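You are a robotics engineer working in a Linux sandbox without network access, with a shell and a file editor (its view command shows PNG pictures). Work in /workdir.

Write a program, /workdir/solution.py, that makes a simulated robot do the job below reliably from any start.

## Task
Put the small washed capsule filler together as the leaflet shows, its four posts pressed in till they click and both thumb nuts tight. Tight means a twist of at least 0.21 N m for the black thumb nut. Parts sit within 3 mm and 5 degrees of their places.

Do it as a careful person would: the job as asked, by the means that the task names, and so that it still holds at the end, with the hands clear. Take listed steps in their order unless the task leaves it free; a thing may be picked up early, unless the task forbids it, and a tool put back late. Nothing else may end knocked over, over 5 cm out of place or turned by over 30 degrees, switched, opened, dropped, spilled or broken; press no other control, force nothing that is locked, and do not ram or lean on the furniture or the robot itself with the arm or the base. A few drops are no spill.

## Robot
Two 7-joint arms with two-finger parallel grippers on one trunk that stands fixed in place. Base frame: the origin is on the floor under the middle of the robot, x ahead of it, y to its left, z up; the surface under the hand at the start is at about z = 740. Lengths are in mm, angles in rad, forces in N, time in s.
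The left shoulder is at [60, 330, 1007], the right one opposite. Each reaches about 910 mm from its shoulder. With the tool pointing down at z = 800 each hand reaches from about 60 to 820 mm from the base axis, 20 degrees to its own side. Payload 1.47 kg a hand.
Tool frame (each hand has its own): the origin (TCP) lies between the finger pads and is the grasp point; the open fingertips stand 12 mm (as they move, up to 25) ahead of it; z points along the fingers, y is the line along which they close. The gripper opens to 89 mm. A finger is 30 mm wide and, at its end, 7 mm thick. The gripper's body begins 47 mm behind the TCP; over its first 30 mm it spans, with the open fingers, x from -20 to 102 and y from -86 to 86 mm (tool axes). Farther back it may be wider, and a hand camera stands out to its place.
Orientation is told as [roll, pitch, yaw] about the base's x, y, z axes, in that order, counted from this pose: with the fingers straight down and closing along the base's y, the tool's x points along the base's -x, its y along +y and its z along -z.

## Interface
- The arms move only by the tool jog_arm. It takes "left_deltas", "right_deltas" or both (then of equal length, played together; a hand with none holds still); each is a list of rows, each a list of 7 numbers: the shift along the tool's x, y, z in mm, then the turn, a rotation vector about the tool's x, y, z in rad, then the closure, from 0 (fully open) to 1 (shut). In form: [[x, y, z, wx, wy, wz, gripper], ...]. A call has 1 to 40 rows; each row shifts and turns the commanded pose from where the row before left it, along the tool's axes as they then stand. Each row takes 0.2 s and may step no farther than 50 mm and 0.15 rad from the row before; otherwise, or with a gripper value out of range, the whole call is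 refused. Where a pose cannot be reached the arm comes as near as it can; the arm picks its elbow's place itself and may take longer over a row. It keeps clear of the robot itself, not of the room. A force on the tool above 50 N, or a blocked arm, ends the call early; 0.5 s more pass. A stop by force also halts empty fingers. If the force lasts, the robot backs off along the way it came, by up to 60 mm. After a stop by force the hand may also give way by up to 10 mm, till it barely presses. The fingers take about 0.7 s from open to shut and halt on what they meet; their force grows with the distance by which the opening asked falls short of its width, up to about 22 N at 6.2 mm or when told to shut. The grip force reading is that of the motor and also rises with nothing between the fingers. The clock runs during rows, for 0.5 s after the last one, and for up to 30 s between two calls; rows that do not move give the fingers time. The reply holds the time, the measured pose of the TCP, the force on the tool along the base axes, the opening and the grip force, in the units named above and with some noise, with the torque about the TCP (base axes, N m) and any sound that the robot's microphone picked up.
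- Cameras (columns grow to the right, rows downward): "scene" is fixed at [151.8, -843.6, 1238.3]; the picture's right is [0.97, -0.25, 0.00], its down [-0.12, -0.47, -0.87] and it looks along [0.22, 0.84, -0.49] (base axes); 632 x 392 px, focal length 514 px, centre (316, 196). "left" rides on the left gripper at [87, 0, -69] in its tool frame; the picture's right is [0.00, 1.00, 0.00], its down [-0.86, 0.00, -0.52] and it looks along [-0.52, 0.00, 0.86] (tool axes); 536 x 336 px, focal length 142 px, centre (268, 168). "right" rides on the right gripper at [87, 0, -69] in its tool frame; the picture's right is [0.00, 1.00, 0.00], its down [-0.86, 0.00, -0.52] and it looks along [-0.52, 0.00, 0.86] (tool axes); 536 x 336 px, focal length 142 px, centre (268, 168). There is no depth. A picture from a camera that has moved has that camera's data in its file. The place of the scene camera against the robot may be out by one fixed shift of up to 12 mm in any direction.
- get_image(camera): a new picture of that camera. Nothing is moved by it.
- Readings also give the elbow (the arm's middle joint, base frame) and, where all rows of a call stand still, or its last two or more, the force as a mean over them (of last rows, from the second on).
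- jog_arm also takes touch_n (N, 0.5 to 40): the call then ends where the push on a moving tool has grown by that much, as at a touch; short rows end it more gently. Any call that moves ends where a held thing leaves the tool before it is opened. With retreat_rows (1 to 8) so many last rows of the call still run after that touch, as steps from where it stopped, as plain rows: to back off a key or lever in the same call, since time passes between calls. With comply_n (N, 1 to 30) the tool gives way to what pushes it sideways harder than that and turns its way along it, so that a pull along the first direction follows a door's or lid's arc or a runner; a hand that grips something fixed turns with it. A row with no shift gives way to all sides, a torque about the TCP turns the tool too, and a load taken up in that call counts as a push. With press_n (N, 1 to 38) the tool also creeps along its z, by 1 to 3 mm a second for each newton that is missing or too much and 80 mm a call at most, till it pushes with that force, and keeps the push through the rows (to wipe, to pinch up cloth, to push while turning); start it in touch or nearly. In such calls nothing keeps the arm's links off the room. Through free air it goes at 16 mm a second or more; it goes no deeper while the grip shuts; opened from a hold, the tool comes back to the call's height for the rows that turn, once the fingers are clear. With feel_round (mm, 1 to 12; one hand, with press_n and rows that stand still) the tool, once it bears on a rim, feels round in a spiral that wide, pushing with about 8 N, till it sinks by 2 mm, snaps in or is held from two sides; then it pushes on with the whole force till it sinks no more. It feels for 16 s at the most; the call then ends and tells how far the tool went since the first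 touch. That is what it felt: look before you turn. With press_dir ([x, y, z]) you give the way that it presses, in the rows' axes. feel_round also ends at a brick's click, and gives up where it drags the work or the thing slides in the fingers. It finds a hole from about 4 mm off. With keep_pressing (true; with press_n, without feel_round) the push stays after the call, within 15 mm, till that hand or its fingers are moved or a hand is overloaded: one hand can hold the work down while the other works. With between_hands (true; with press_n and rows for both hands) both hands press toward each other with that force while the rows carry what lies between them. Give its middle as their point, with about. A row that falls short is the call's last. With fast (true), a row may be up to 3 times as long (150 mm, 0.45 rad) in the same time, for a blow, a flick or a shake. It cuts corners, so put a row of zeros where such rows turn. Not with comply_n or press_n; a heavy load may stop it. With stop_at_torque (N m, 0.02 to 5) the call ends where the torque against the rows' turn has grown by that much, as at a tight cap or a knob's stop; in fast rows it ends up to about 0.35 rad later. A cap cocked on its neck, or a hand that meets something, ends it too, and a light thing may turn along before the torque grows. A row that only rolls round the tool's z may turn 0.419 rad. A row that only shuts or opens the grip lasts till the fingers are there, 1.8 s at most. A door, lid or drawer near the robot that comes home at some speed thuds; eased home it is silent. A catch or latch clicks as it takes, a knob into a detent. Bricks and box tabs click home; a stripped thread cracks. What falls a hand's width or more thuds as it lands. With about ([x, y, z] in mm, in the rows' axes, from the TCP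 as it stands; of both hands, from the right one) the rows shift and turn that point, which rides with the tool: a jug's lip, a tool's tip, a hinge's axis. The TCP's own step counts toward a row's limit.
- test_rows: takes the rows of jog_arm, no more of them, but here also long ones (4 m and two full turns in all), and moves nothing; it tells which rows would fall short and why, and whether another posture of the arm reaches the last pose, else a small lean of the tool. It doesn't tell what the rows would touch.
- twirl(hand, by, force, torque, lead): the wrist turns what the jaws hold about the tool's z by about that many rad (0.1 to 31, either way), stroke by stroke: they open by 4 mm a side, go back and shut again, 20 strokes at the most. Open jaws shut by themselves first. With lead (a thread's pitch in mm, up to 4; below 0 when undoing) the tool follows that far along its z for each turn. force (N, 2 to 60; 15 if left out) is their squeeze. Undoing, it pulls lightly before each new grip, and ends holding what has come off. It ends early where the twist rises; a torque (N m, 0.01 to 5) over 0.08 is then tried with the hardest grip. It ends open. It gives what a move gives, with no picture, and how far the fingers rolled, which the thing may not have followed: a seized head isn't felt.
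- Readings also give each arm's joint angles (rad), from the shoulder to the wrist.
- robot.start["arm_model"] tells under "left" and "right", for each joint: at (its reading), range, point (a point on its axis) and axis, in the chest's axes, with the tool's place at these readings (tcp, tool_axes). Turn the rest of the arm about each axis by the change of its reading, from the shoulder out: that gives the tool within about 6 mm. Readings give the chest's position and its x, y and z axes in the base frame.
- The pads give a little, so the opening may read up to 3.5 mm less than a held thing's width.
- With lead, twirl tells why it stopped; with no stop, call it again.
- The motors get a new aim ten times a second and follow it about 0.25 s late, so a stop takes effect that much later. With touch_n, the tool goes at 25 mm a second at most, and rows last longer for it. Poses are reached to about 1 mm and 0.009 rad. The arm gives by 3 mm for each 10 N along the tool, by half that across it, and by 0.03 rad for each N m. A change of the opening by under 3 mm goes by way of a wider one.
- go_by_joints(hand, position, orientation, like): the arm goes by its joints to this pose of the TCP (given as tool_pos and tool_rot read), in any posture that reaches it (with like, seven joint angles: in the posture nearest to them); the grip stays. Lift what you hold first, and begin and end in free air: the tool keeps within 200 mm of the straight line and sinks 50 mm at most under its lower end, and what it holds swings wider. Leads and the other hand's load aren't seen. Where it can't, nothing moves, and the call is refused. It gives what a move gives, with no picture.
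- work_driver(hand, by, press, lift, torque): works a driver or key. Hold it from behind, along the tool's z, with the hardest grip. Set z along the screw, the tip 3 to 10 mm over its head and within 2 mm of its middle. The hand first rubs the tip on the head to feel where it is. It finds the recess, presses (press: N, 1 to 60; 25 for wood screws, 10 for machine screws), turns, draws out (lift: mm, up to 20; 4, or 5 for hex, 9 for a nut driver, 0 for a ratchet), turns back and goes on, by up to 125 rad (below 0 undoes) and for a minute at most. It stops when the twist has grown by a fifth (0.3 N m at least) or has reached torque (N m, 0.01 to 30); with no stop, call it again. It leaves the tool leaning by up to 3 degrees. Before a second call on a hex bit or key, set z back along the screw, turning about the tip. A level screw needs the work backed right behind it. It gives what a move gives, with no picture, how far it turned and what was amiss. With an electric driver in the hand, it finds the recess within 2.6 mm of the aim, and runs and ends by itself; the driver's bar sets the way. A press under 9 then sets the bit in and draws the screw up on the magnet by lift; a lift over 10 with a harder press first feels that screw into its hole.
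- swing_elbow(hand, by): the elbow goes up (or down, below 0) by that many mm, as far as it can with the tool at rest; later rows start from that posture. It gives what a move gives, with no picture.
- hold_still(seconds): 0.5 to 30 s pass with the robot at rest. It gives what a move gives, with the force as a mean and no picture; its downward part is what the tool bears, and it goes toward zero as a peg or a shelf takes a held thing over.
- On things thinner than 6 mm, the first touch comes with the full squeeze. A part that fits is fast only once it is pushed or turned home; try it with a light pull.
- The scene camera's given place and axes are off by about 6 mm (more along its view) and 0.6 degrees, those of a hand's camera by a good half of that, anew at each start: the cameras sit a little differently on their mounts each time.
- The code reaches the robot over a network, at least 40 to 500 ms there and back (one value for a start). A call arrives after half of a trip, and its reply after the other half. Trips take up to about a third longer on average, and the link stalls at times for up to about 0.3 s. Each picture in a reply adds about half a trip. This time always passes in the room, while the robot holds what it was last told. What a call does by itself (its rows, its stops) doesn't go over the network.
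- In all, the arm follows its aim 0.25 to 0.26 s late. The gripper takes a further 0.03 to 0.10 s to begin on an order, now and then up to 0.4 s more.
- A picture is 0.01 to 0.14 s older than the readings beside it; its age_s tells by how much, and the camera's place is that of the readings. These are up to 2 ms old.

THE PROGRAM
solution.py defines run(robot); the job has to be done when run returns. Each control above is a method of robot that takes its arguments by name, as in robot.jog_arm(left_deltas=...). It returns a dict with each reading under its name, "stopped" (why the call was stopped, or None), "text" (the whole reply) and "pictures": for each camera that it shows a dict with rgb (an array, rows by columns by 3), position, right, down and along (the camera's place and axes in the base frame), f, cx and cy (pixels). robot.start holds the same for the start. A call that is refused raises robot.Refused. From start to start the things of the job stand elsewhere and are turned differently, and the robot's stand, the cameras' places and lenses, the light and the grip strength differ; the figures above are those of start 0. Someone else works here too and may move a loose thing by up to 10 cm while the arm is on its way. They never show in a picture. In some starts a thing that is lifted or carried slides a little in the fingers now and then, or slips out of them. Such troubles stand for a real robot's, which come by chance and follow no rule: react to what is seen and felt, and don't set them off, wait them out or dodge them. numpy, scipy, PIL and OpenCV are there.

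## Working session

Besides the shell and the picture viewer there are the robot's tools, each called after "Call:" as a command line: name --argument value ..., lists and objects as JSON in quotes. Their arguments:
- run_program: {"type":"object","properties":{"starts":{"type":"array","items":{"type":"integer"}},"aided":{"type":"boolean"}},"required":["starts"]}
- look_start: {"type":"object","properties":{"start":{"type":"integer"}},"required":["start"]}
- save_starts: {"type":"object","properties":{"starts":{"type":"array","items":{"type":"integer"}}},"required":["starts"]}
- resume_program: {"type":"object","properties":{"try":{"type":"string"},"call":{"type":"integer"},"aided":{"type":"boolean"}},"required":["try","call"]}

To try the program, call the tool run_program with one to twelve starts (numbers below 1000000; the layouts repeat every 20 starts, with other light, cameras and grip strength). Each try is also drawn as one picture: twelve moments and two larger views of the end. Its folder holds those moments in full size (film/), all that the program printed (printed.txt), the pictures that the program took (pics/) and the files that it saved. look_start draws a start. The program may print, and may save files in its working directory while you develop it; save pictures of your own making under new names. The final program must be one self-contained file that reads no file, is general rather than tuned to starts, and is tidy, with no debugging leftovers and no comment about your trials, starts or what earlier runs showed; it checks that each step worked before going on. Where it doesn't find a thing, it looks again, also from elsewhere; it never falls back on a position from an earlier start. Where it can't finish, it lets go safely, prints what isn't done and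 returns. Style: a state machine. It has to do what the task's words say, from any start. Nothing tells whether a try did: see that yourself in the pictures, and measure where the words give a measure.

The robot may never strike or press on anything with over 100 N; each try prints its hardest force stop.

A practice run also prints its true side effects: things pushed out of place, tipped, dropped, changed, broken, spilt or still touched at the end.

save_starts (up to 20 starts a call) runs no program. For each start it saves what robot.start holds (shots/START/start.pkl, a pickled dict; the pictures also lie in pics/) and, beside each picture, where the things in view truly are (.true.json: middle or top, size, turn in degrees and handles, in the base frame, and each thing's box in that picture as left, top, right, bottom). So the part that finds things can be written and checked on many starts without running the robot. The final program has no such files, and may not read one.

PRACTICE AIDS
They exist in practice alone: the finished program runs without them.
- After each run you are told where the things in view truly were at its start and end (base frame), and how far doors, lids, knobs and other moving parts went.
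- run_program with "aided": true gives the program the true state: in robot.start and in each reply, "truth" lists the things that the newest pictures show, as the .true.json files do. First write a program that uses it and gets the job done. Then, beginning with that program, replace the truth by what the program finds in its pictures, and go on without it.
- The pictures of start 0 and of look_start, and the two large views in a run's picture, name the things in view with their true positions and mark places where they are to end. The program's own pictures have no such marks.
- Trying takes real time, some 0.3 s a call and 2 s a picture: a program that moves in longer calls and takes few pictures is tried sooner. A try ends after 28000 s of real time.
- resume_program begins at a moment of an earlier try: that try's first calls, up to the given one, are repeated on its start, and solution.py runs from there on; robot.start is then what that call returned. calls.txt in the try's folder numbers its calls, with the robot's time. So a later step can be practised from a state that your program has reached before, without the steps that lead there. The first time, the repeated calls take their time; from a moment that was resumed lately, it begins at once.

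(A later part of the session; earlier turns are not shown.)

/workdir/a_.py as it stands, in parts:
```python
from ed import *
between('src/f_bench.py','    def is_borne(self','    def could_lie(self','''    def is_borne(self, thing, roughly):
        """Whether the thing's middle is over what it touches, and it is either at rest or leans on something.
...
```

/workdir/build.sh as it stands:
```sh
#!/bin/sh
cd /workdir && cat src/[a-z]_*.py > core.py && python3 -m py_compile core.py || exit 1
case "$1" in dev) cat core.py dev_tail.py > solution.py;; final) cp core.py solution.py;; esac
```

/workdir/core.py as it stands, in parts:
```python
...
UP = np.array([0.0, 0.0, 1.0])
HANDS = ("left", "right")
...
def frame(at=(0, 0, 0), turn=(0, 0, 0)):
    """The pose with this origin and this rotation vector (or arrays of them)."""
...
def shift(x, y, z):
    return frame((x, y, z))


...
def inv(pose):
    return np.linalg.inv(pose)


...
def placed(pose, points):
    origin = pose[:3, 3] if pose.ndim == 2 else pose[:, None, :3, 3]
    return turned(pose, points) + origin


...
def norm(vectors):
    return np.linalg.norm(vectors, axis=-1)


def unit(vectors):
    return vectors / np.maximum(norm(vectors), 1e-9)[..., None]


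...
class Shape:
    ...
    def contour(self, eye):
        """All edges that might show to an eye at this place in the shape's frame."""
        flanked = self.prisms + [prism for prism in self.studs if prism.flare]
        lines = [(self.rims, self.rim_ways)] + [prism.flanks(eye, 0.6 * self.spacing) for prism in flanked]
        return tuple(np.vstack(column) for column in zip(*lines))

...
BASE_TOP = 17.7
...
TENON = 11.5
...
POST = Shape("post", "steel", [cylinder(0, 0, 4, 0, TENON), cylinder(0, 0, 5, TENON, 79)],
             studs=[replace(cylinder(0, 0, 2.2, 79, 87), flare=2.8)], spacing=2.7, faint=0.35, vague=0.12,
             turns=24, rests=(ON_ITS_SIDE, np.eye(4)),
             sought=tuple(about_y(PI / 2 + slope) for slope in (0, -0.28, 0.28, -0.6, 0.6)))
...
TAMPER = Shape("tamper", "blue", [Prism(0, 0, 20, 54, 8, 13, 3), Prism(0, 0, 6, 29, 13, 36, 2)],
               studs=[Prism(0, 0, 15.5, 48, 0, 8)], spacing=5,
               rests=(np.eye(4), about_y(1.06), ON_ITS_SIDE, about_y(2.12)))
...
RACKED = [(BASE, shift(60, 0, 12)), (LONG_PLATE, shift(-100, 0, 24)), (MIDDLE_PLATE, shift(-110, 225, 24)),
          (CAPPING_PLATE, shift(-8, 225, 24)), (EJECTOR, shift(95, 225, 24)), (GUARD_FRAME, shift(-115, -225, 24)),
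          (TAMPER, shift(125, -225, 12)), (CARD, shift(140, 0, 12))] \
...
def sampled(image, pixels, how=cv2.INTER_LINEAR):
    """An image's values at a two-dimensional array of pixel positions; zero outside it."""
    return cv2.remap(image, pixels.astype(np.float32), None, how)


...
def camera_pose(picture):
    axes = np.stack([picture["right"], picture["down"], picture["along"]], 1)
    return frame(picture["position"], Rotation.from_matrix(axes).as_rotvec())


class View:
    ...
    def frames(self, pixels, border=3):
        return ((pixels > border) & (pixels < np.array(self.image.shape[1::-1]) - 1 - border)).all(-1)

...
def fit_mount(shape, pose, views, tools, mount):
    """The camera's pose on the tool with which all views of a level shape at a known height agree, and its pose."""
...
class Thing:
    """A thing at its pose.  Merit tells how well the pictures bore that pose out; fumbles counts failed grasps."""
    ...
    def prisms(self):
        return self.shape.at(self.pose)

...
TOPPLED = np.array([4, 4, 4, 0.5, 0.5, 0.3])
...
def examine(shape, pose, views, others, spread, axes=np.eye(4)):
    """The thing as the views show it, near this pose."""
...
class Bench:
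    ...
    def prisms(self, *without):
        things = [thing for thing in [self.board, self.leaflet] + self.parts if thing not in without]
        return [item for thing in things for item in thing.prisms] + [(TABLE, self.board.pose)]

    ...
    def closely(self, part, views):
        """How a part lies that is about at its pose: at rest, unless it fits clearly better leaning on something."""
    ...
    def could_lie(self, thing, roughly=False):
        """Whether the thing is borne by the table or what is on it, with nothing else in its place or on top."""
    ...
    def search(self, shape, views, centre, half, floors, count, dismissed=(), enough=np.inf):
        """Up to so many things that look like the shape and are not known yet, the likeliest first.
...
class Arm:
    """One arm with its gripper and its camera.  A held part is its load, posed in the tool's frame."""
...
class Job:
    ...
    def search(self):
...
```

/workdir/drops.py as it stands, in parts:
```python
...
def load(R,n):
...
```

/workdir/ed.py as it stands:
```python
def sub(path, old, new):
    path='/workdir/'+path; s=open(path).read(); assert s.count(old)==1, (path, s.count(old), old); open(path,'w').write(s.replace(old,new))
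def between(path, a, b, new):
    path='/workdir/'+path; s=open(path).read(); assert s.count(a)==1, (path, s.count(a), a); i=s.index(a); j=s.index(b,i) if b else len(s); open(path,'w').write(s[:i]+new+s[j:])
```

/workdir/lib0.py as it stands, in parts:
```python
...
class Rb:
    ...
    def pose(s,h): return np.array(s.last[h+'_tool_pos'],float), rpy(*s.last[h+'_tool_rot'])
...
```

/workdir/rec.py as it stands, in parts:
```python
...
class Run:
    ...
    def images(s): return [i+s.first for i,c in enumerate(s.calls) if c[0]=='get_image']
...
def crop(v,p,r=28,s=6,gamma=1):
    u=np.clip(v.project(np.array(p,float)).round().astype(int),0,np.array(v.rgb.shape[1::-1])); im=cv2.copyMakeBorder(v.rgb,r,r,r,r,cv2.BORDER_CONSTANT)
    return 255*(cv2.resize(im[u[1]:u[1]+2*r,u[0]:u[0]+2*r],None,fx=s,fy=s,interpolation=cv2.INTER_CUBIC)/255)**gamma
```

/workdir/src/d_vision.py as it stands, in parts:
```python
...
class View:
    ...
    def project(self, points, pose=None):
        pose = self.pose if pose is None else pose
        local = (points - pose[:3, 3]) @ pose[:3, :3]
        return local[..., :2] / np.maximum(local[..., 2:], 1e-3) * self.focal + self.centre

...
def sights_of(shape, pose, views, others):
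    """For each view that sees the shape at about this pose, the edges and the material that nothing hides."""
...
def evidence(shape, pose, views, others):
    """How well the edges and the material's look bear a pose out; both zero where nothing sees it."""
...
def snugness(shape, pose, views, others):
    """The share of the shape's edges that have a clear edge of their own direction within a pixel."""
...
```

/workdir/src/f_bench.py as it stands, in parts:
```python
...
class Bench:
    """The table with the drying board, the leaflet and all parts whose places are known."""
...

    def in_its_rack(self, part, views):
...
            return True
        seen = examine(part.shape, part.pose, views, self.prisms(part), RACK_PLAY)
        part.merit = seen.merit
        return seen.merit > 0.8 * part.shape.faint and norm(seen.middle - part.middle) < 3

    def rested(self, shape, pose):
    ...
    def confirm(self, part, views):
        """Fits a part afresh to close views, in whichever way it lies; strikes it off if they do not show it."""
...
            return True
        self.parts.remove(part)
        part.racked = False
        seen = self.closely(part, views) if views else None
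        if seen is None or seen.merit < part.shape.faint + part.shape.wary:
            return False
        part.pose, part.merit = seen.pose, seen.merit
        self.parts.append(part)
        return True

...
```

Call:
run_program --starts '[315]' --aided true

```text
start 315: the program ran to its end; ended at 164 s after 96 calls; force stops 0; side effects: none; picture: runs/042_start315/film.png
truly, at the start (base frame, mm): coil spring middle [209.0, -200.0, 750.0], turned -12.0 degrees; coil spring middle [408.0, -323.0, 747.0], turned 3.0 degrees; coil spring middle [540.0, -121.0, 762.0], turned -27.0 degrees; coil spring middle [287.0, -347.0, 750.0], turned -101.0 degrees; ejector plate middle [480.0, 235.0, 772.0], turned -90.0 degrees; long hole plate middle [285.0, 10.0, 770.0], turned -90.0 degrees; small middle plate middle [275.0, 235.0, 768.0], turned -90.0 degrees; small capping plate middle [377.0, 235.0, 769.0], turned -90.0 degrees; small guard frame middle [270.0, -215.0, 770.0], turned -90.0 degrees; steel washer middle [447.0, -155.0, 761.0], turned -90.0 degrees; steel washer middle [447.0, -195.0, 761.0], turned -90.0 degrees; small blue tamper middle [540.0, -319.0, 766.0], turned -15.0 degrees; white scraper card middle [525.0, 10.0, 779.0], turned -90.0 degrees; guide post middle [345.0, -155.0, 795.0], turned -90.0 degrees; guide post middle [345.0, -195.0, 795.0], turned -90.0 degrees; guide post middle [345.0, -235.0, 795.0], turned -90.0 degrees
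truly, at the end (base frame, mm): coil spring middle [209.0, -200.0, 750.0], turned -12.0 degrees; coil spring middle [408.0, -323.0, 747.0], turned 3.0 degrees; coil spring middle [540.0, -121.0, 762.0], turned -27.0 degrees; coil spring middle [287.0, -347.0, 750.0], turned -101.0 degrees; ejector plate middle [480.0, 235.0, 772.0], turned -90.0 degrees; long hole plate middle [285.0, 10.0, 770.0], turned -90.0 degrees; small middle plate middle [275.0, 235.0, 768.0], turned -90.0 degrees; small capping plate middle [377.0, 235.0, 769.0], turned -90.0 degrees; small guard frame middle [270.0, -215.0, 770.0], turned -90.0 degrees; steel washer middle [447.0, -155.0, 761.0], turned -90.0 degrees; steel washer middle [447.0, -195.0, 761.0], turned -90.0 degrees; small blue tamper middle [540.0, -319.0, 766.0], turned -15.0 degrees; white scraper card middle [525.0, 10.0, 779.0], turned -90.0 degrees; guide post middle [345.0, -155.0, 795.0], turned -90.0 degrees; guide post middle [345.0, -195.0, 795.0], turned -90.0 degrees; guide post middle [345.0, -235.0, 795.0], turned -90.0 degrees
0 placed, 164s; not done: post, post, post, post, ejector plate, spring, spring, spring, spring, long plate, washer, washer, thumb nut, thumb nut, middle plate, capping plate, guard frame, scraper card, tamper, tightening
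```

```bash
cd /workdir; ./L 042_start315 0 9999 ' jog \| test \| go_ ' | cut -c1-330; grep stock runs/042_start315/log.txt
```

```text
[0 0s] FIND_BOARD 
[0 0s] CALIBRATE 
[35 62s] SURVEY 
[80 107s] stock [384.97 10.32 740.] leaflet [634.61 8.31 745.45] -0.18 bas1.40 lon1.66 mid1.48 cap1.48 eje0.85 gua1.22 scr0.37 pos0.78 pos0.67 pos0.56 was0.72 was0.77
[80 107s] cand tamper m1.28 [539.83 -318.92 766.9] yaw73.5 tilt24.4 err[-0.17 0.08 0.9] tt 26
[80 107s] cand tamper m0.41 [205.04 -237.9 759.93] yaw0.5 tilt0.3 
[80 107s] cand tamper m0.35 [204.69 -151.77 759.68] yaw0.1 tilt0.2 
[80 107s] cand post m0.47 [218.24 -240.52 746.7] yaw81.7 tilt93.0 
[80 107s] cand post m0.44 [214.93 -72.93 747.46] yaw80.1 tilt99.2 
[80 107s] cand post m0.41 [251.58 9.46 768.72] yaw-93.4 tilt73.9 
[80 107s] cand post m0.40 [241.34 271.03 770.59] yaw-96.0 tilt70.7 
[80 107s] cand thumb nut m1.41 [375.54 -351.27 747.77] yaw2.5 tilt0.1 
[80 107s] cand thumb nut m1.21 [357.23 21.06 760.56] yaw-7.5 tilt0.0 err[0.23 0.06 0.56] tt 0
[80 107s] cand thumb nut m0.38 [232.64 -277.75 759.7] yaw44.8 tilt0.1 
[80 107s] cand thumb nut m0.33 [237. 242.35 759.48] yaw23.0 tilt0.0 
[80 107s] cand thumb nut m0.32 [236.85 277.63 759.26] yaw32.7 tilt0.0 
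[80 107s] cand spring m1.15 [287.17 -346.31 750.21] yaw-0.9 tilt0.1 
[80 107s] cand spring m1.10 [209.44 -200.15 750.34] yaw-0.4 tilt0.2 err[0.44 -0.15 0.34] tt 0
[80 107s] cand spring m0.84 [540.24 -121.76 762.64] yaw-3.7 tilt0.1 err[0.24 -0.76 0.64] tt 0
[80 107s] cand spring m0.78 [407.85 -322.16 746.65] yaw90.8 tilt90.0 
[80 107s] cand spring m0.63 [217.55 -39.64 748.27] yaw12.4 tilt0.1 
[80 107s] cand spring m0.58 [394.63 -235.86 760.4] yaw2.7 tilt0.0 
[80 107s] cand spring m0.55 [604.24 -191.32 747.33] yaw76.4 tilt89.9 
[88 146s] cand spring m1.14 [540.05 -121.01 761.71] yaw13.8 tilt0.5 err[0.05 -0.01 -0.29] tt 0
[88 146s] confirm True spring m1.15 [539.91 -121.03 762.02] yaw16.5 tilt0.1 err[-0.09 -0.03 0.02] tt 0
[95 159s] cand spring m1.10 [407.78 -322.41 747.43] yaw94.3 tilt90.0 err[-0.22 0.59 0.43] tt 90
[95 159s] confirm True spring m1.10 [407.74 -322.37 747.5] yaw94.8 tilt90.0 err[-0.26 0.63 0.5] tt 90
[95 159s] CHOOSE rss153/286
[95 159s] WITHDRAW post 
[96 164s] >> not done: post, post, post, post, ejector plate, spring, spring, spring, spring, long plate, washer, washer, thumb nut, thumb nut, middle plate, capping plate, guard frame, scraper card, 
[80 107s]   stock [384.97  10.32 740.  ] leaflet [634.61   8.31 745.45] -0.18 bas1.40 lon1.66 mid1.48 cap1.48 eje0.85 gua1.22 scr0.37 pos0.78 pos0.67 pos0.56 was0.72 was0.77
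```

```bash
cd /workdir && python3 - <<'EOF'
from ed import *
sub('src/f_bench.py','''        part.merit = seen.merit
        return seen.merit > 0.8 * part.shape.faint and norm(seen.middle - part.middle) < 3
''','''        part.merit = seen.merit
        return seen.merit > 0.8 * part.shape.faint and norm(seen.middle - part.middle) < 3
''')
sub('src/f_bench.py','''    def in_its_rack(self, part, views):
''','''    def in_its_rack(self, part, views):
        """Bright steel and the thin card hardly show in their racks: for those the fingers have to tell."""
        if part.shape.faint <= 0.5:
            return True
''')
between('src/f_bench.py','''        """Fits a part afresh to close views''','''            return True
        self.parts.remove(part)''','''        """Fits a part afresh to close views, in whichever way it lies; strikes it off if they do not show it."""
        if part.racked and self.in_its_rack(part, views):
''')
EOF
./build.sh final
cat > fin.py <<'EOF'
# offline views from a final-build run
from rec import *
import json,os
class Fin:
    def __init__(s,run,board):
        s.dir=f'/workdir/runs/{run}'; s.files={int(os.path.basename(p).split('_')[0]):p for p in glob.glob(s.dir+'/pics/*.png') if '000_' not in p}
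        s.bench=Bench(shift(*board,740)); st=pickle.load(open('/workdir/shots/0/start.pkl','rb'))
        class Rb: start=st
        s.arms={h:Arm(Rb,h) for h in HANDS}; s.nom={h:a.mount.copy() for h,a in s.arms.items()}
        shape,racked=RACKED[1]; ns=sorted(s.files)
        for h,arm in s.arms.items():
            cal=[n for n in ns[:10] if h in s.files[n]]; views=[s.view(n) for n in cal]; tools=[v.pose@inv(s.nom[h]) for v in views]
            arm.mount,f=fit_mount(shape,s.bench.board.pose@racked,views,tools,arm.mount); print(h,cal,f[:3,3])
        s.fit=f
    def view(s,n,w=89):
        p=s.files[n]; j=json.load(open(p[:-4]+'.json')); h='left' if 'left' in p else 'right'; arm=s.arms[h]
        j={k:np.array(v) if isinstance(v,list) else v for k,v in j.items()}; j['rgb']=cv2.imread(p)[...,::-1].copy()
        c=camera_pose(j); u,_,vt=np.linalg.svd(c[:3,:3]); c[:3,:3]=u@vt
        arm.pose=c@inv(s.nom[h]); arm.width=w; v=arm.view(j); v.rgb=j['rgb']; v.n=n; return v
EOF
cat > b_.py <<'EOF'
from fin import *
F=Fin('041_start314',(435,10)); 
for n in sorted(F.files):
    if n>225:
        j=json.load(open(F.files[n][:-4]+'.json')); print(n,np.round(j['position']).astype(int).tolist(),end='; ')
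EOF
OMP_NUM_THREADS=1 python3 b_.py
```

```text
left [6, 10, 13, 17, 20] [335.6   10.19 764.  ]
right [25, 29, 33, 36, 40] [335.53  11.01 763.98]
227 [387, -282, 926]; 229 [469, -231, 945]; 245 [470, -64, 932]; 247 [553, -15, 950]; 262 [471, -61, 931]; 266 [475, -126, 933]; 269 [523, -24, 932]; 272 [415, -36, 931]; 274 [564, -60, 952]; 278 [558, -222, 946]; 281 [423, -221, 939]; 285 [279, -60, 937]; 288 [422, -54, 941]; 291 [562, -60, 941]; 294 [556, 98, 938]; 299 [420, 101, 939]; 305 [437, -152, 895]; 308 [478, -102, 896]; 311 [371, -147, 896]; 314 [463, -214, 897]; 316 [450, -134, 919]; 323 [510, -2, 895]; 326 [435, 2, 895]; 329 [397, -66, 895]; 332 [440, -124, 893]; 335 [504, -132, 897]; 338 [550, -72, 895]; 342 [434, -164, 893]; 345 [390, -124, 892]; 349 [489, -126, 908]; 352 [436, -88, 910]; 356 [415, -204, 903]; 359 [367, -164, 902]; 365 [435, -155, 902]; 368 [366, -164, 906]; 372 [476, -201, 901]; 375 [460, -91, 904]; 378 [415, -187, 911]; 383 [277, -383, 938]; 386 [422, -386, 939]; 389 [561, -377, 939]; 393 [282, -220, 941]; 396 [280, 97, 940]; 398 [281, 260, 947]; 401 [419, 261, 938]; 404 [550, 258, 938]; 409 [446, -153, 887]; 412 [499, -188, 886]; 415 [451, -89, 888]; 418 [395, -184, 887]; 421 [499, -55, 959]; 424 [501, 67, 962]; 428 [234, -447, 935]; 431 [376, -448, 941]; 434 [519, -444, 942]; 437 [522, -290, 939]; 440 [379, -284, 941]; 443 [242, -280, 938]; 446 [238, -116, 940]; 449 [384, -122, 939]; 452 [520, -121, 940]; 455 [521, 37, 944]; 458 [378, 40, 938]; 461 [238, 45, 943]; 464 [238, 204, 939]; 467 [382, 197, 942]; 470 [520, 192, 938]; 476 [306, -137, 911]; 479 [278, -193, 908]; 482 [365, -134, 907]; 485 [270, -84, 912]; 487 [326, -25, 841]; 490 [412, -144, 896]; 494 [500, -162, 893]; 497 [574, -88, 894]; 500 [548, 15, 898]; 504 [438, 32, 894]; 507 [367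, -48, 893]; 513 [589, 29, 906]; 516 [648, 52, 903]; 520 [537, 68, 898]; 523 [568, -28, 900]; 526 [610, 159, 906]; 530 [294, -450, 939]; 533 [437, -450, 938]; 537 [576, -454, 939]; 542 [580, -287, 940]; 545 [442, -290, 942]; 548 [298, -289, 937]; 551 [304, -124, 940]; 554 [439, -128, 940]; 557 [583, -126, 939]; 560 [582, 30, 942]; 563 [443, 40, 937]; 566 [301, 40, 941]; 569 [305, 204, 942]; 572 [443, 192, 946]; 575 [572, 189, 939]; 581 [248, -95, 897]; 584 [260, -141, 899]; 587 [281, -42, 896]; 590 [183, -86, 898]; 592 [276, 10, 882]; 597 [589, -101, 896]; 601 [567, 21, 897]; 605 [448, 57, 894]; 609 [360, -27, 895]; 612 [388, -152, 892]; 615 [514, -176, 902]; 619 [486, 82, 961]; 622 [508, 141, 964]; 625 [426, 73, 963]; 629 [524, 30, 964]; 631 [419, 50, 979]; 637 [506, 134, 935]; 640 [530, 202, 934]; 643 [446, 123, 934]; 646 [551, 92, 938]; 648 [529, 149, 954]; 652 [613, 247, 949]; 655 [474, 248, 948]; 658 [330, 247, 947]; 661 [334, 91, 953]; 664 [472, 87, 948]; 667 [611, 83, 948]; 670 [612, -74, 949]; 673 [466, -71, 950]; 676 [332, -75, 948]; 679 [332, -231, 947]; 682 [469, -234, 950]; 685 [611, -238, 950]; 689 [623, -400, 939]; 692 [479, -399, 942]; 695 [338, -399, 938]; 
```

```bash
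cd /workdir && cat > b_.py <<'EOF'
from fin import *
import time
F=Fin('041_start314',(435.5,10.5)); B=F.bench
base=B.parts[0]; B.parts=[p for p in B.parts if p.shape not in (POST,TAMPER)]+[Thing(POST,base.pose@shift(x,y,BASE_TOP-TENON)) for x,y in [(18,70),(-18,70),(18,-70)]]
ims=[]
for ns in ([305,308,311,314,316],[342,345,349,352,356,359],[365,368,372,375,378],[409,412,415,418]):
    V=[F.view(n,40) for n in ns]; t=time.time()
    c=B.search(POST,V,(440,-150,757),(60,60),[752.],3)
    for th in c: print(ns[0],'cand',th.middle,round(th.merit,2),evidence(POST,th.pose,V,B.prisms()),th.pose[:3,2])
    if c:
        s=B.closely(c[0],V); print('   closely',s.middle,round(s.merit,2),s.pose[:3,2],'ev',np.round(evidence(POST,s.pose,V,B.prisms()),2),'snug',round(snugness(POST,s.pose,V,B.prisms()),2),'sights',len(sights_of(POST,s.pose,V,B.prisms())),B.could_lie(s),round(time.time()-t))
        row=[]
        for v in V[:4]:
            im=crop(v,s.middle,50,3).astype(np.uint8).copy(); u0=v.project(s.middle).round()
            for q in v.project(placed(s.pose,POST.contour(placed(inv(s.pose),v.eye))[0])): cv2.circle(im,tuple(((q-u0+50.5)*3).astype(int)),1,(255,0,0),-1)
            row.append(im)
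        ims.append(np.hstack(row))
cv2.imwrite('look.png',np.vstack(ims)[...,::-1])
EOF
OMP_NUM_THREADS=1 timeout 170 python3 b_.py; sed -n '/^def sights_of/,/^def home_in/p;/^def snugness/,/^def [a-z]*(.*zzz/p' src/d_vision.py | head -90
```

```text
def sights_of(shape, pose, views, others):
    """For each view that sees the shape at about this pose, the edges and the material that nothing hides."""
    sights = []
    for view in views:
        eye = placed(inv(pose), view.eye)
        points, ways = shape.contour(eye)
        room = others + view.blinds
        at, inner = placed(pose, points), placed(pose, shape.bulk)
        seen = view.frames(view.project(at)) & ~Solids(room + shape.at(pose)).hide(view.eye, at)
        covers = [(prism, pose) for prism in shape.covers]
        bare = view.frames(view.project(inner)) & ~Solids(room + covers).hide(view.eye, inner)
        halo = shape.surround(eye)
        free = ~Solids(view.blinds).hide(view.eye, placed(pose, halo))
        if seen.sum() >= 8 and bare.any() and free.any():
            sights.append(Sight(view, points[seen], ways[seen], shape.bulk[bare], halo[free]))
    return sights


def agreement(shape, poses, sights, sigma, most=90):
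    """How well the pictures bear out each pose: by the edges' directions, and by the material's look."""
    edges, looks, weights = [], [], []
    for sight in sights:
        some = np.linspace(0, len(sight.points) - 1, min(most, len(sight.points))).astype(int)
        pixels, normals = sight.view.project_edges(placed(poses, sight.points[some]), turned(poses, sight.ways[some]))
        edges.append(dot(sampled(sight.view.edges(sigma), pixels), doubled(normals)).mean(1))
        inside, beside = (sampled(sight.view.likeness(shape.colour), sight.view.project(placed(poses, cloud))).mean(1)
                          for cloud in (sight.bulk, sight.halo))
        looks.append(inside - beside)
        weights.append(len(sight.points) / norm(sight.view.eye - poses[0, :3, 3]))
    return np.average(edges, 0, weights), np.average(looks, 0, weights)


def home_in(shape, pose, views, others, spread, axes=np.eye(4), crowd=500):
def snugness(shape, pose, views, others):
    """The share of the shape's edges that have a clear edge of their own direction within a pixel."""
    shares, weights = [0.0], [1e-9]
    for sight in sights_of(shape, pose, views, others):
        pixels, normals = sight.view.project_edges(placed(pose, sight.points), turned(pose, sight.ways))
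        way, clear = sight.view.edge_near(pixels, normals, 1.5)
        shown = unit(sampled(sight.view.edges(0.7), (pixels + way[:, None] * normals)[None])[0])
        shares.append(np.mean(clear * np.maximum(dot(shown, doubled(normals)), 0) ** 2 * np.exp(-(way / 0.7) ** 2)))
        weights.append(len(pixels) / norm(sight.view.eye - pose[:3, 3]))
    return np.average(shares, weights=weights)


def fit_mount(shape, pose, views, tools, mount):
    """The camera's pose on the tool with which all views of a level shape at a known height agree, and its pose."""
    seen = []
    for view in views:
        rough = home_in(shape, pose, [view], [], (8, 8, 6, 0.02, 0.02, 0.03), crowd=1500)
        fine = sharpen(shape, rough, [view], [], np.array((3, 3, 3, 0.02, 0.02, 0.02)))
        seen += [(sight, tools[views.index(view)], measure_edges(sight, fine, 1.5))
                 for sight in sights_of(shape, fine, [view], [])]

    def unpack(trial):
        return mount @ frame(trial[:3], trial[3:6]), nudged(pose, shape, trial[6:], np.eye(4))

    def errors(trial):
        camera, there = unpack(trial)
        return np.concatenate([weight * dot(sight.view.project(placed(there, sight.points), tool @ camera) - pixels,
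                                            normals) for sight, tool, (pixels, normals, weight) in seen])

    scale = np.array([8, 8, 8, 0.02, 0.02, 0.02, 30, 30, 0.02, 0.002, 0.002, 0.1])
    steps = least_squares(lambda trial: np.append(errors(trial), trial / scale), np.zeros(12), x_scale=scale,
                          loss="soft_l1").x
    steps = least_squares(lambda trial: np.append(softened(errors(trial)), trial / scale), steps, x_scale=scale).x
    return unpack(steps)
```

View /workdir/look.png

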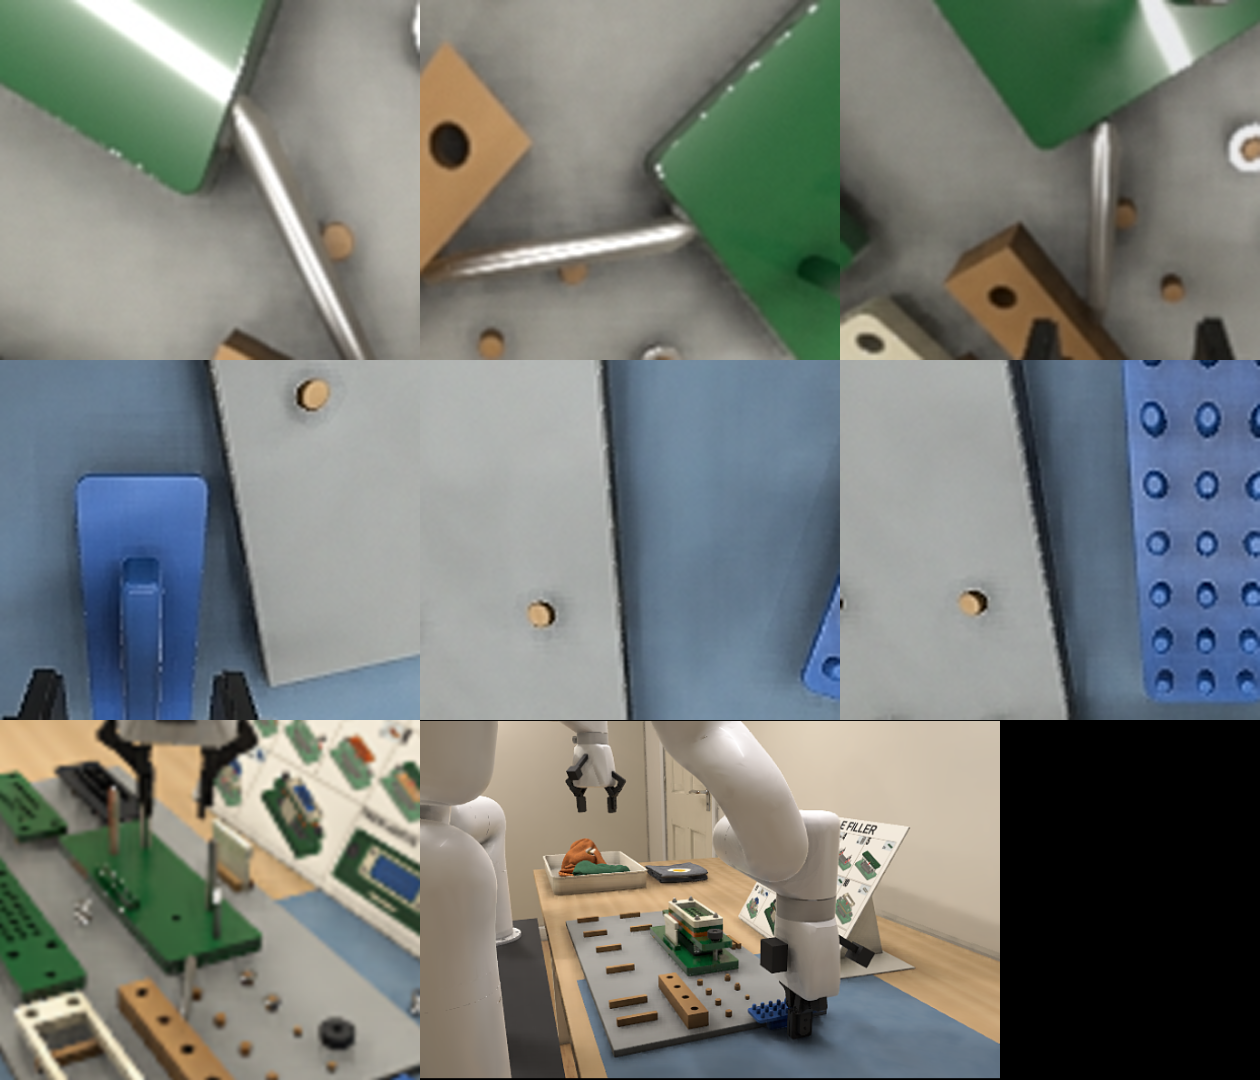

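```bash
cd /workdir && cat > b_.py <<'EOF'
from fin import *
import time
t=time.time()
F=Fin('041_start314',(435.5,10.5)); B=F.bench
base=B.parts[0]; B.parts=[p for p in B.parts if p.shape not in (POST,TAMPER)]+[Thing(POST,base.pose@shift(x,y,BASE_TOP-TENON)) for x,y in [(18,70),(-18,70),(18,-70)]]
ns=eval(sys.argv[1]); V=[F.view(n,40) for n in ns]; print('init',round(time.time()-t))
c=B.search(POST,V,(440,-150,757),(40,40),[752.],1); print('search',round(time.time()-t))
def say(k,s): print(k,s.middle,round(s.merit,2),s.pose[:3,2],'ev',np.round(evidence(POST,s.pose,V,B.prisms()),2),'snug',round(snugness(POST,s.pose,V,B.prisms()),2),'sights',len(sights_of(POST,s.pose,V,B.prisms())),B.could_lie(s),round(time.time()-t))
def pic(s):
    row=[]
    for v in V[:4]:
        im=crop(v,s.middle,50,3).astype(np.uint8).copy(); u0=v.project(s.middle).round()
        for q in v.project(placed(s.pose,POST.contour(placed(inv(s.pose),v.eye))[0])): cv2.circle(im,tuple(((q-u0+50.5)*3).astype(int)),1,(255,0,0),-1)
        row.append(im)
    return np.hstack(row)
say('cand',c[0]); f=examine(POST,c[0].pose,V,B.prisms(),TOPPLED); say('toppled',f)
cv2.imwrite(f'look{ns[0]}.png',np.vstack([pic(c[0]),pic(f)])[...,::-1])
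s=B.closely(c[0],V); say('closely',s)
EOF
(OMP_NUM_THREADS=1 timeout 75 python3 -u b_.py "[305,308,311,314,316]" > o1.txt 2>&1 &  OMP_NUM_THREADS=1 timeout 75 python3 -u b_.py "[409,412,415,418]" > o2.txt 2>&1; wait); cat o1.txt o2.txt; python3 -c "
import cv2,numpy as np; cv2.imwrite('look.png',np.vstack([cv2.imread(f'look{n}.png') for n in (305,409)]))"; uptime
```

```text
left [6, 10, 13, 17, 20] [335.6   10.19 764.01]
right [25, 29, 33, 36, 40] [335.52  11.01 763.98]
init 5
search 23
cand [ 431.88 -127.93  764.01] 0.24 [-0.96 -0.15 -0.23] ev [0.11 0.12] snug 0.1 sights 5 True 23
toppled [ 429.3  -127.87  768.76] 0.21 [-0.98 -0.16  0.12] ev [0.12 0.09] snug 0.11 sights 5 True 24
closely [ 490.69 -122.24  763.48] 0.3 [ 0.95  0.03 -0.3 ] ev [0.16 0.26] snug 0.13 sights 3 True 46
left [6, 10, 13, 17, 20] [335.6   10.19 764.01]
right [25, 29, 33, 36, 40] [335.52  11.01 763.98]
init 4
search 20
cand [ 437.08 -155.25  764.16] 0.38 [0.56 0.81 0.17] ev [0.16 0.19] snug 0.15 sights 4 True 20
toppled [ 437.02 -155.19  762.17] 0.36 [0.56 0.81 0.18] ev [0.18 0.18] snug 0.2 sights 4 True 21
closely [ 437.06 -155.25  764.27] 0.23 [0.55 0.81 0.17] ev [0.15 0.18] snug 0.15 sights 4 True 38
 16:21:04 up 21:18,  0 users,  load average: 2.20, 0.90, 0.77
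```

View /workdir/look.png

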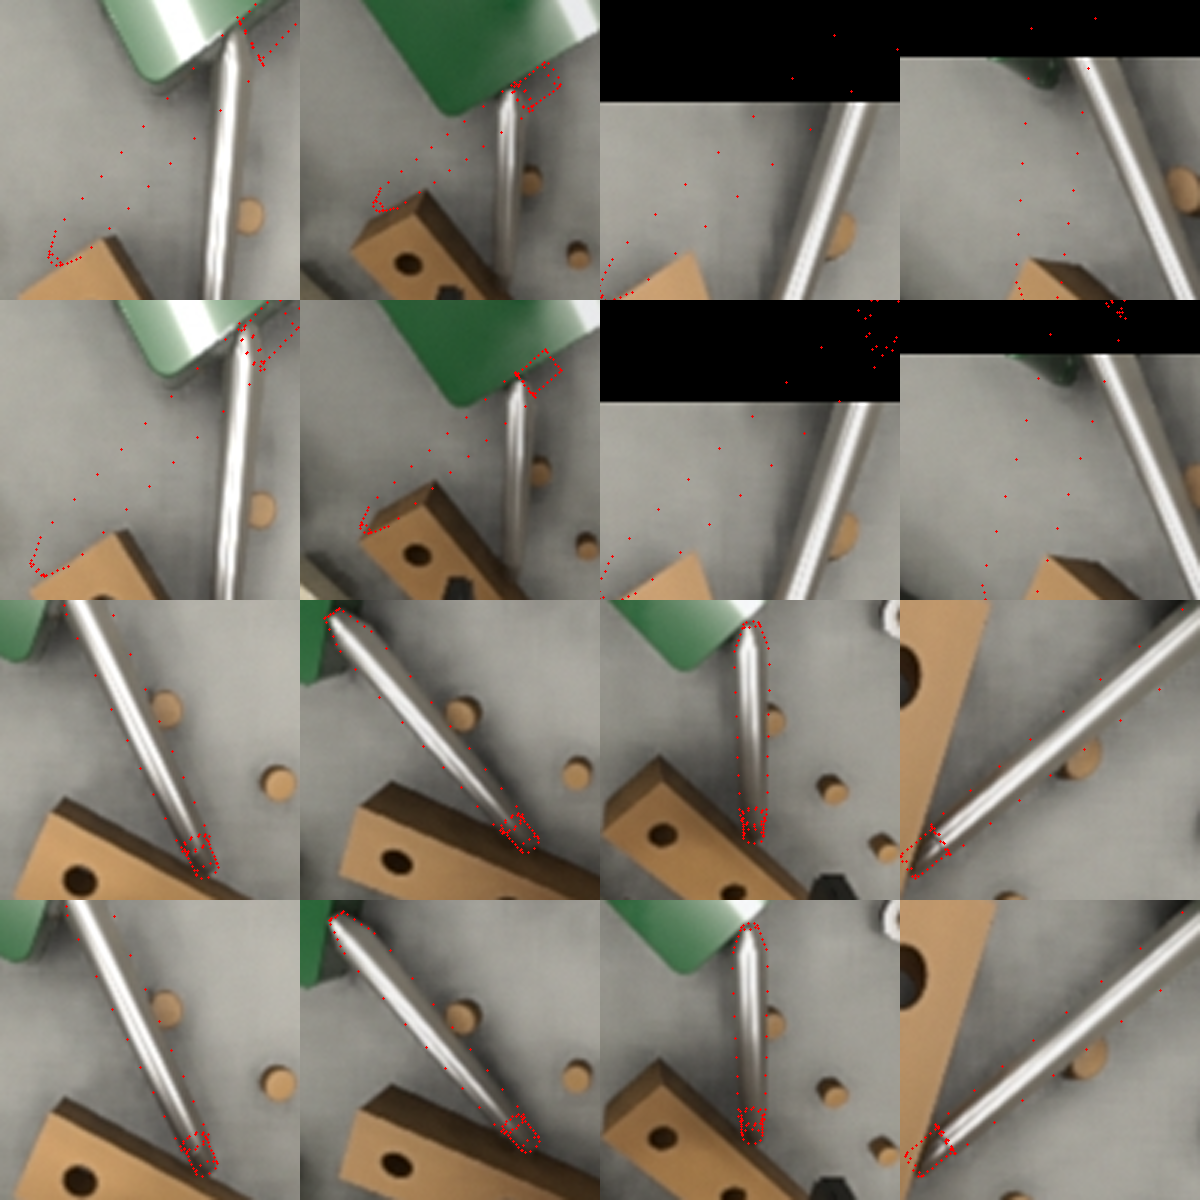

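```bash
cd /workdir && sed -n 20,52p src/b_solids.py; sed -n '/def likeness/,/def unblocked/p' src/d_vision.py | head -60; grep -n "steel" src/*.py; sed -n '/^def evidence/,/^def [a-z]/p' src/d_vision.py; grep -l "confirm.* post .*tilt[6-9][0-9]" runs/03*/log.txt runs/040*/log.txt runs/028*/log.txt | while read f; do grep -H "confirm.* post .*tilt\(1\?[0-9][0-9]\)\." $f | sed 's/runs\///; s/\/log.txt//; s/  */ /g' | cut -c1-150; done | head -60
```

```text
        """Points of the outline at this height, and its direction at each."""
        if self.is_round:
            count = int(max(8, 2 * PI * self.radius / min(spacing, 4)))
            angle = np.arange(count) * 2 * PI / count
            out = np.stack([np.cos(angle), np.sin(angle), 0 * angle], 1)
            return self.radius * out + (self.x, self.y, z), np.cross(UP, out)
        points, ways = [], []
        for side in (-1, 1):
            for step in spaced(self.half_y - self.radius, spacing):
                points.append((side * self.half_x, step, 0))
                ways.append((0, 1, 0))
            for step in spaced(self.half_x - self.radius, spacing):
                points.append((step, side * self.half_y, 0))
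                ways.append((1, 0, 0))
        return np.array(points, float) + (self.x, self.y, z), np.array(ways, float)

    def flanks(self, eye, spacing):
        """Points of the upright lines along which an eye's rays graze a cylinder, or of a sharp prism's corners."""
        if self.is_round:
            toward = np.array([eye[0] - self.x, eye[1] - self.y, 0])
            lean, toward = min(self.radius / max(norm(toward), 1e-9), 1), unit(toward)
            feet = [self.radius * (lean * toward + side * np.sqrt(1 - lean ** 2) * np.cross(UP, toward))
                    for side in (-1, 1)]
        elif self.radius == 0:
            feet = [np.array([a * self.half_x, b * self.half_y, 0]) for a in (-1, 1) for b in (-1, 1)]
        else:
            feet = []
        half = (self.high - self.low) / 2
        heights = self.low + half + spaced(half, max(spacing, half / 4))
        ways = [UP - unit(foot) * self.flare / (self.high - self.low) for foot in feet]
        points = [foot + (self.x, self.y, self.high) + (z - self.high) * way
                  for foot, way in zip(feet, ways) for z in heights]
        return np.reshape(points, (-1, 3)), np.repeat(np.reshape(ways, (-1, 3)), len(heights), 0)
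    def likeness(self, colour):
        """Per pixel, from 0 to 1, how much it looks like this material.  Any change may be steel or bare card."""
        if self.cache.get("colour") != colour:
            like = self.material(colour) * self.news(1)
            if colour in ("steel", "mirror", "none"):
                like = np.maximum(like, self.changed * self.compared)
            self.cache.update(colour=colour, likeness=blurred(like.astype(np.float32), 1.0))
        return self.cache["likeness"]

    def material(self, colour):
        red, green, blue = np.moveaxis(self.image + 8, -1, 0)
        bright = np.maximum(np.maximum(red, green), blue)
        dull = np.minimum(np.minimum(red, green), blue)
        usual = np.median(bright[:len(bright) // 2 + 30])
        grey = ramp(dull / bright, 0.5, 0.7)
        if colour == "green":
            return ramp(1 - np.maximum(red, blue) / green, 0.05, 0.25)
        if colour == "orange":
            return ramp(1 - blue / red, 0.62, 0.75) * ramp(red / usual, 0.6, 0.9)
        if colour == "blue":
            return ramp(1 - red / blue, 0.45, 0.6) * ramp(1 - green / blue, 0.2, 0.35)
        if colour == "black":
            return ramp(bright / np.percentile(bright[:len(bright) // 2 + 30], 75), 0.72, 0.48) * grey
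        if colour == "cream":
            return ramp(dull / usual, 0.75, 1.0) * grey
        if colour == "none":
            return np.zeros_like(red)
        ground = cv2.medianBlur(np.clip(self.image, 0, 255).astype(np.uint8), 45)
        stands_out = ramp(norm(self.image - ground) / usual, 0.05, 0.25) * grey
        if colour in ("steel", "mirror"):
            glare = np.maximum(ramp(1 - np.maximum(red, blue) / green, 0.02, 0.08), ramp(blurred(dull, 1.5), 200, 235))
            return 0.5 * stands_out * (1 - glare) + (colour == "mirror") * ramp(dull, 235, 255) * stands_out
        glitter = np.sqrt(np.maximum(cv2.cornerMinEigenVal(dull / usual, 5), 0))
        return (stands_out + 2 * ramp(glitter, 0.008, 0.05) * blurred(grey, 1.0)) / 3

    def edge_near(self, pixels, normals, reach):
        """Along each normal: the way to the nearest clear edge, in pixels, and from 0 to 1 how clear it is."""
        steps = np.arange(-reach - 1, reach + 1.01, 0.25)
        profile = sampled(self.image, pixels[:, None] + steps[:, None] * normals[:, None], cv2.INTER_CUBIC)
        slope, steps = norm(profile[:, 4:] - profile[:, :-4]), steps[2:-2]
        before, here, after = slope[:, :-2], slope[:, 1:-1], slope[:, 2:]
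        peaks = np.where((here >= before) & (here >= after), here, 0)
        best = np.argmax(peaks * np.exp(-0.5 * (steps[1:-1] / (0.7 * reach)) ** 2), 1)
        a, b, c, peak = (values[np.arange(len(best)), best] for values in (before, here, after, peaks))
        way = steps[1:-1][best] + 0.125 * np.clip((a - c) / (a - 2 * b + c - 1e-6), -2, 2)
        return way, ramp(peak, 3, 25)


# ---------------------------------------------------------------- fitting shapes to pictures

def nudged(pose, shape, steps, axes):
    """A pose shifted and turned about the shape's middle by six numbers each, given along these axes."""
    pivot = moved_to(axes, placed(pose, shape.middle))
    return pivot @ frame(steps[..., :3], steps[..., 3:]) @ inv(pivot) @ pose


@dataclass
class Sight:
    """What one view can see of a shape, in the shape's frame."""
    view: View
src/c_parts.py:116:POST = Shape("post", "steel", [cylinder(0, 0, 4, 0, TENON), cylinder(0, 0, 5, TENON, 79)],
src/d_vision.py:115:        """Per pixel, from 0 to 1, how much it looks like this material.  Any change may be steel or bare card."""
src/d_vision.py:118:            if colour in ("steel", "mirror", "none"):
src/d_vision.py:143:        if colour in ("steel", "mirror"):
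src/f_bench.py:159:        """Bright steel and the thin card hardly show in their racks: for those the fingers have to tell."""
def evidence(shape, pose, views, others):
    """How well the edges and the material's look bear a pose out; both zero where nothing sees it."""
    sights = sights_of(shape, pose, views, others)
    if not sights:
        return 0.0, 0.0
    edges, looks = agreement(shape, pose[None], sights, 0.7, most=1000)
    return edges[0], looks[0]


def snugness(shape, pose, views, others):
030_start2002:[238 334s] confirm False post m0.73 [ 353.95 -189.26 808.15] yaw5.8 tilt13.8 
030_start2002:[276 413s] confirm False post m0.58 [337.61 -87.65 806.13] yaw-16.0 tilt15.3 
030_start2002:[351 600s] confirm False post m0.50 [ 353.24 -223.4 804.37] yaw4.2 tilt16.3 
030_start2002:[386 673s] confirm False post m0.55 [ 353.49 -151.53 809.98] yaw-16.7 tilt10.2 
030_start2002:[427 760s] confirm False post m0.58 [ 338.91 -202.14 806.36] yaw-13.3 tilt10.4 
030_start2002:[496 910s] confirm False post m0.71 [ 355.21 -148.95 776.87] yaw-94.1 tilt88.2 
030_start2002:[538 1012s] confirm False post m0.62 [ 355.3 -140.82 779.52] yaw-91.0 tilt90.0 
030_start2012:[182 308s] confirm True post m0.37 [358.06 9.86 756.33] yaw117.0 tilt90.0 err[ 0.06 0.86 -0.67] true tilt 90
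030_start2015:[375 818s] confirm False post m0.66 [ 188.23 -195.69 744.87] yaw-90.1 tilt90.0 
030_start2015:[407 918s] confirm False post m0.53 [ 319.95 -177.77 758.02] yaw-85.7 tilt89.9 err[-4.05 0.23 1.02] true tilt 90
030_start2015:[447 1044s] confirm False post m0.51 [ 189.13 -217.46 744.88] yaw86.8 tilt90.0 
030_start2015:[476 1142s] confirm True post m0.42 [ 326.94 -178.34 756.8 ] yaw93.7 tilt90.1 err[ 2.94 -0.34 -0.2 ] true tilt 90
030_start2015:[513 1247s] confirm True post m0.39 [ 294.31 -159.3 777.33] yaw121.2 tilt90.0 
030_start2019:[152 273s] confirm True post m0.59 [ 459.53 -175.97 773.55] yaw52.8 tilt76.1 err[ 0.53 0.03 -0.45] true tilt 76
030_start2019:[182 343s] confirm True post m0.71 [ 396.72 -113.75 755.98] yaw-89.9 tilt89.8 err[-0.28 0.25 -1.02] true tilt 90
030_start2019:[330 585s] confirm False post m0.49 [ 437.22 -139.15 801.37] yaw-4.4 tilt15.2 
030_start2019:[369 684s] confirm False post m0.51 [570.65 -58.3 826.14] yaw-10.2 tilt13.8 
030_start2019:[410 785s] confirm True post m0.45 [ 431.07 -236.22 756.74] yaw97.7 tilt90.3 
030_start2019:[423 825s] confirm False post m0.45 [ 431.07 -236.22 756.74] yaw97.7 tilt90.3 
030_start2019:[465 926s] confirm True post m0.48 [ 431.05 -237.25 755.48] yaw97.7 tilt90.1 
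030_start2019:[477 963s] confirm True post m0.54 [ 431.2 -237. 757.51] yaw97.5 tilt90.0 
030_start2019:[489 1000s] confirm True post m0.49 [ 431.29 -236.64 756.65] yaw97.5 tilt90.1 
030_start2019:[501 1038s] confirm True post m0.54 [ 431.47 -236.68 756.99] yaw97.7 tilt90.0 err[ 0.47 0.32 -0.01] true tilt 90
030_start2019:[513 1076s] confirm True post m0.45 [ 431.36 -237.22 755.67] yaw83.5 tilt90.2 
028_start1001:[122 173s] confirm True post m0.67 [457.2 36.47 773.57] yaw54.6 tilt87.5 err[ 0.2 -0.53 -1.43] true tilt 90
028_start1001:[151 207s] confirm True post m0.56 [457.79 36.73 773.13] yaw53.6 tilt87.8 err[ 0.79 -0.27 -1.87] true tilt 90
028_start1001:[167 234s] confirm True post m0.53 [459.22 36.71 773.94] yaw51.7 tilt87.9 err[ 2.22 -0.29 -1.06] true tilt 90
028_start1007:[140 230s] confirm True post m0.43 [463.86 28.38 772.57] yaw-76.6 tilt89.1 err[-0.14 -0.62 -2.43] true tilt 90
028_start1007:[146 258s] confirm True post m0.47 [464.04 28.85 772.25] yaw-76.6 tilt89.0 err[ 0.04 -0.15 -2.75] true tilt 90
```

```bash
cd /workdir && cat > b_.py <<'EOF'
from fin import *
def gleam(pose,views):
    out=[]
    for view in views:
        across=unit(np.cross(pose[:3,2],view.eye-pose[:3,3]))
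        pts=placed(pose,np.outer(np.linspace(14,76,16),UP))[:,None]+np.arange(-7.5,8,0.5)[:,None]*across
        px=view.project(pts)
        if view.frames(px.reshape(-1,2)).mean()<0.9: continue
        g=sampled(view.image,px).min(-1)+8
        r=np.minimum(g[:,8:-8]-g[:,:-16],g[:,8:-8]-g[:,16:])/np.median(g)
        out.append(np.median(r,0).max())
    return np.round(out,2)
def P(m,d): 
    d=unit(np.array(d,float)); a=np.cross(UP,d); return shift(*m)@frame(turn=unit(a)*np.arccos(d[2]))@shift(0,0,-43.5)
F=Fin('041_start314',(435.5,10.5))
for ns in ([409,412,415,418],[305,308,311,314,316],[275+3,281,288]):
    V=[F.view(n,40) for n in ns]
    for k,m,d in [('true',(437.05,-155.2,763),(.56,.81,.17)),('f',(431.9,-127.9,764),(-.96,-.15,-.23)),('f',(490.7,-122.2,763.5),(.95,.03,-.3))]: print(314,ns[0],k,gleam(P(m,d),V))
for run,n,k,m,yaw,t in [('030_start2012',182,'true',(358.06,9.86,756.33),117,90),('030_start2015',476,'true?',(324,-178,757),90,90),('030_start2015',375,'f',(188.2,-195.7,744.9),-90,90),('030_start2015',447,'f',(189.1,-217.5,744.9),86.8,90),('030_start2015',513,'f',(294.3,-159.3,777.3),121,90),('030_start2019',152,'true',(459.5,-176,773.5),52.8,76),('030_start2019',182,'true',(396.7,-113.75,756),-89.9,90),('030_start2019',501,'true',(431.5,-236.7,757),97.7,90),('028_start1001',122,'true',(457.2,36.5,773.6),54.6,87.5),('028_start1007',140,'true',(463.9,28.4,772.6),-76.6,89),('030_start2002',496,'f',(355.2,-149,776.9),-94,88),('042_start315',80,'f',(218.2,-240.5,746.7),81.7,93),('042_start315',80,'f',(214.9,-72.9,747.5),80.1,99),('042_start315',80,'f',(251.6,9.5,768.7),-93.4,74),('042_start315',80,'f',(241.3,271,770.6),-96,71)]:
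    try:
        R=Run(run); J=R.job(n); V=[R.view(i,J) for i in R.images() if n-(45 if '315' in run else 14)<i<=n]; V=sorted(V,key=lambda v:norm(v.eye-m))[:4]
        y,t=np.radians([yaw,t]); print(run,n,k,gleam(P(m,(np.cos(y)*np.sin(t),np.sin(y)*np.sin(t),np.cos(t))),V))
    except Exception as e: print(run,'ERR',repr(e)[:80])
EOF
OMP_NUM_THREADS=1 timeout 100 python3 -u b_.py
```

```text
left [6, 10, 13, 17, 20] [335.6   10.19 764.01]
right [25, 29, 33, 36, 40] [335.52  11.01 763.98]
314 409 true [0.97 1.05 0.38 1.12]
314 409 f [-0.02 -0.02 -0.05]
314 409 f [-0.33 -0.07 -0.11]
314 305 true [1.03 0.31 1.07 0.84]
314 305 f [-0.03 -0.02 -0.01]
314 305 f [-0.09 -0.11]
314 278 true [1.14 0.57]
314 278 f [-0.03]
314 278 f [-0.17 -0.06]
030_start2012 182 true [1.34 1.04 1.26]
030_start2015 476 true? [1.25 1.3  1.4 ]
030_start2015 375 f [0.01 0.09 0.02 0.01]
030_start2015 447 f [-0.02 -0.03  0.01]
030_start2015 513 f [-0.02 -0.   -0.01 -0.05]
030_start2019 152 true [-0.08 -0.07 -0.08 -0.18]
030_start2019 182 true [1.29 1.14]
030_start2019 501 true [1.22 0.92 1.08]
028_start1001 122 true [-0.05 -0.49 -0.12]
028_start1007 140 true [ 0.01 -0.03 -0.17 -0.38]
030_start2002 496 f [-0.01 -0.01 -0.  ]
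042_start315 80 f [-0.11]
042_start315 80 f [-0.08 -0.04 -0.09]
042_start315 80 f [-0.19 -0.15]
042_start315 80 f [-0.14 -0.14]
```

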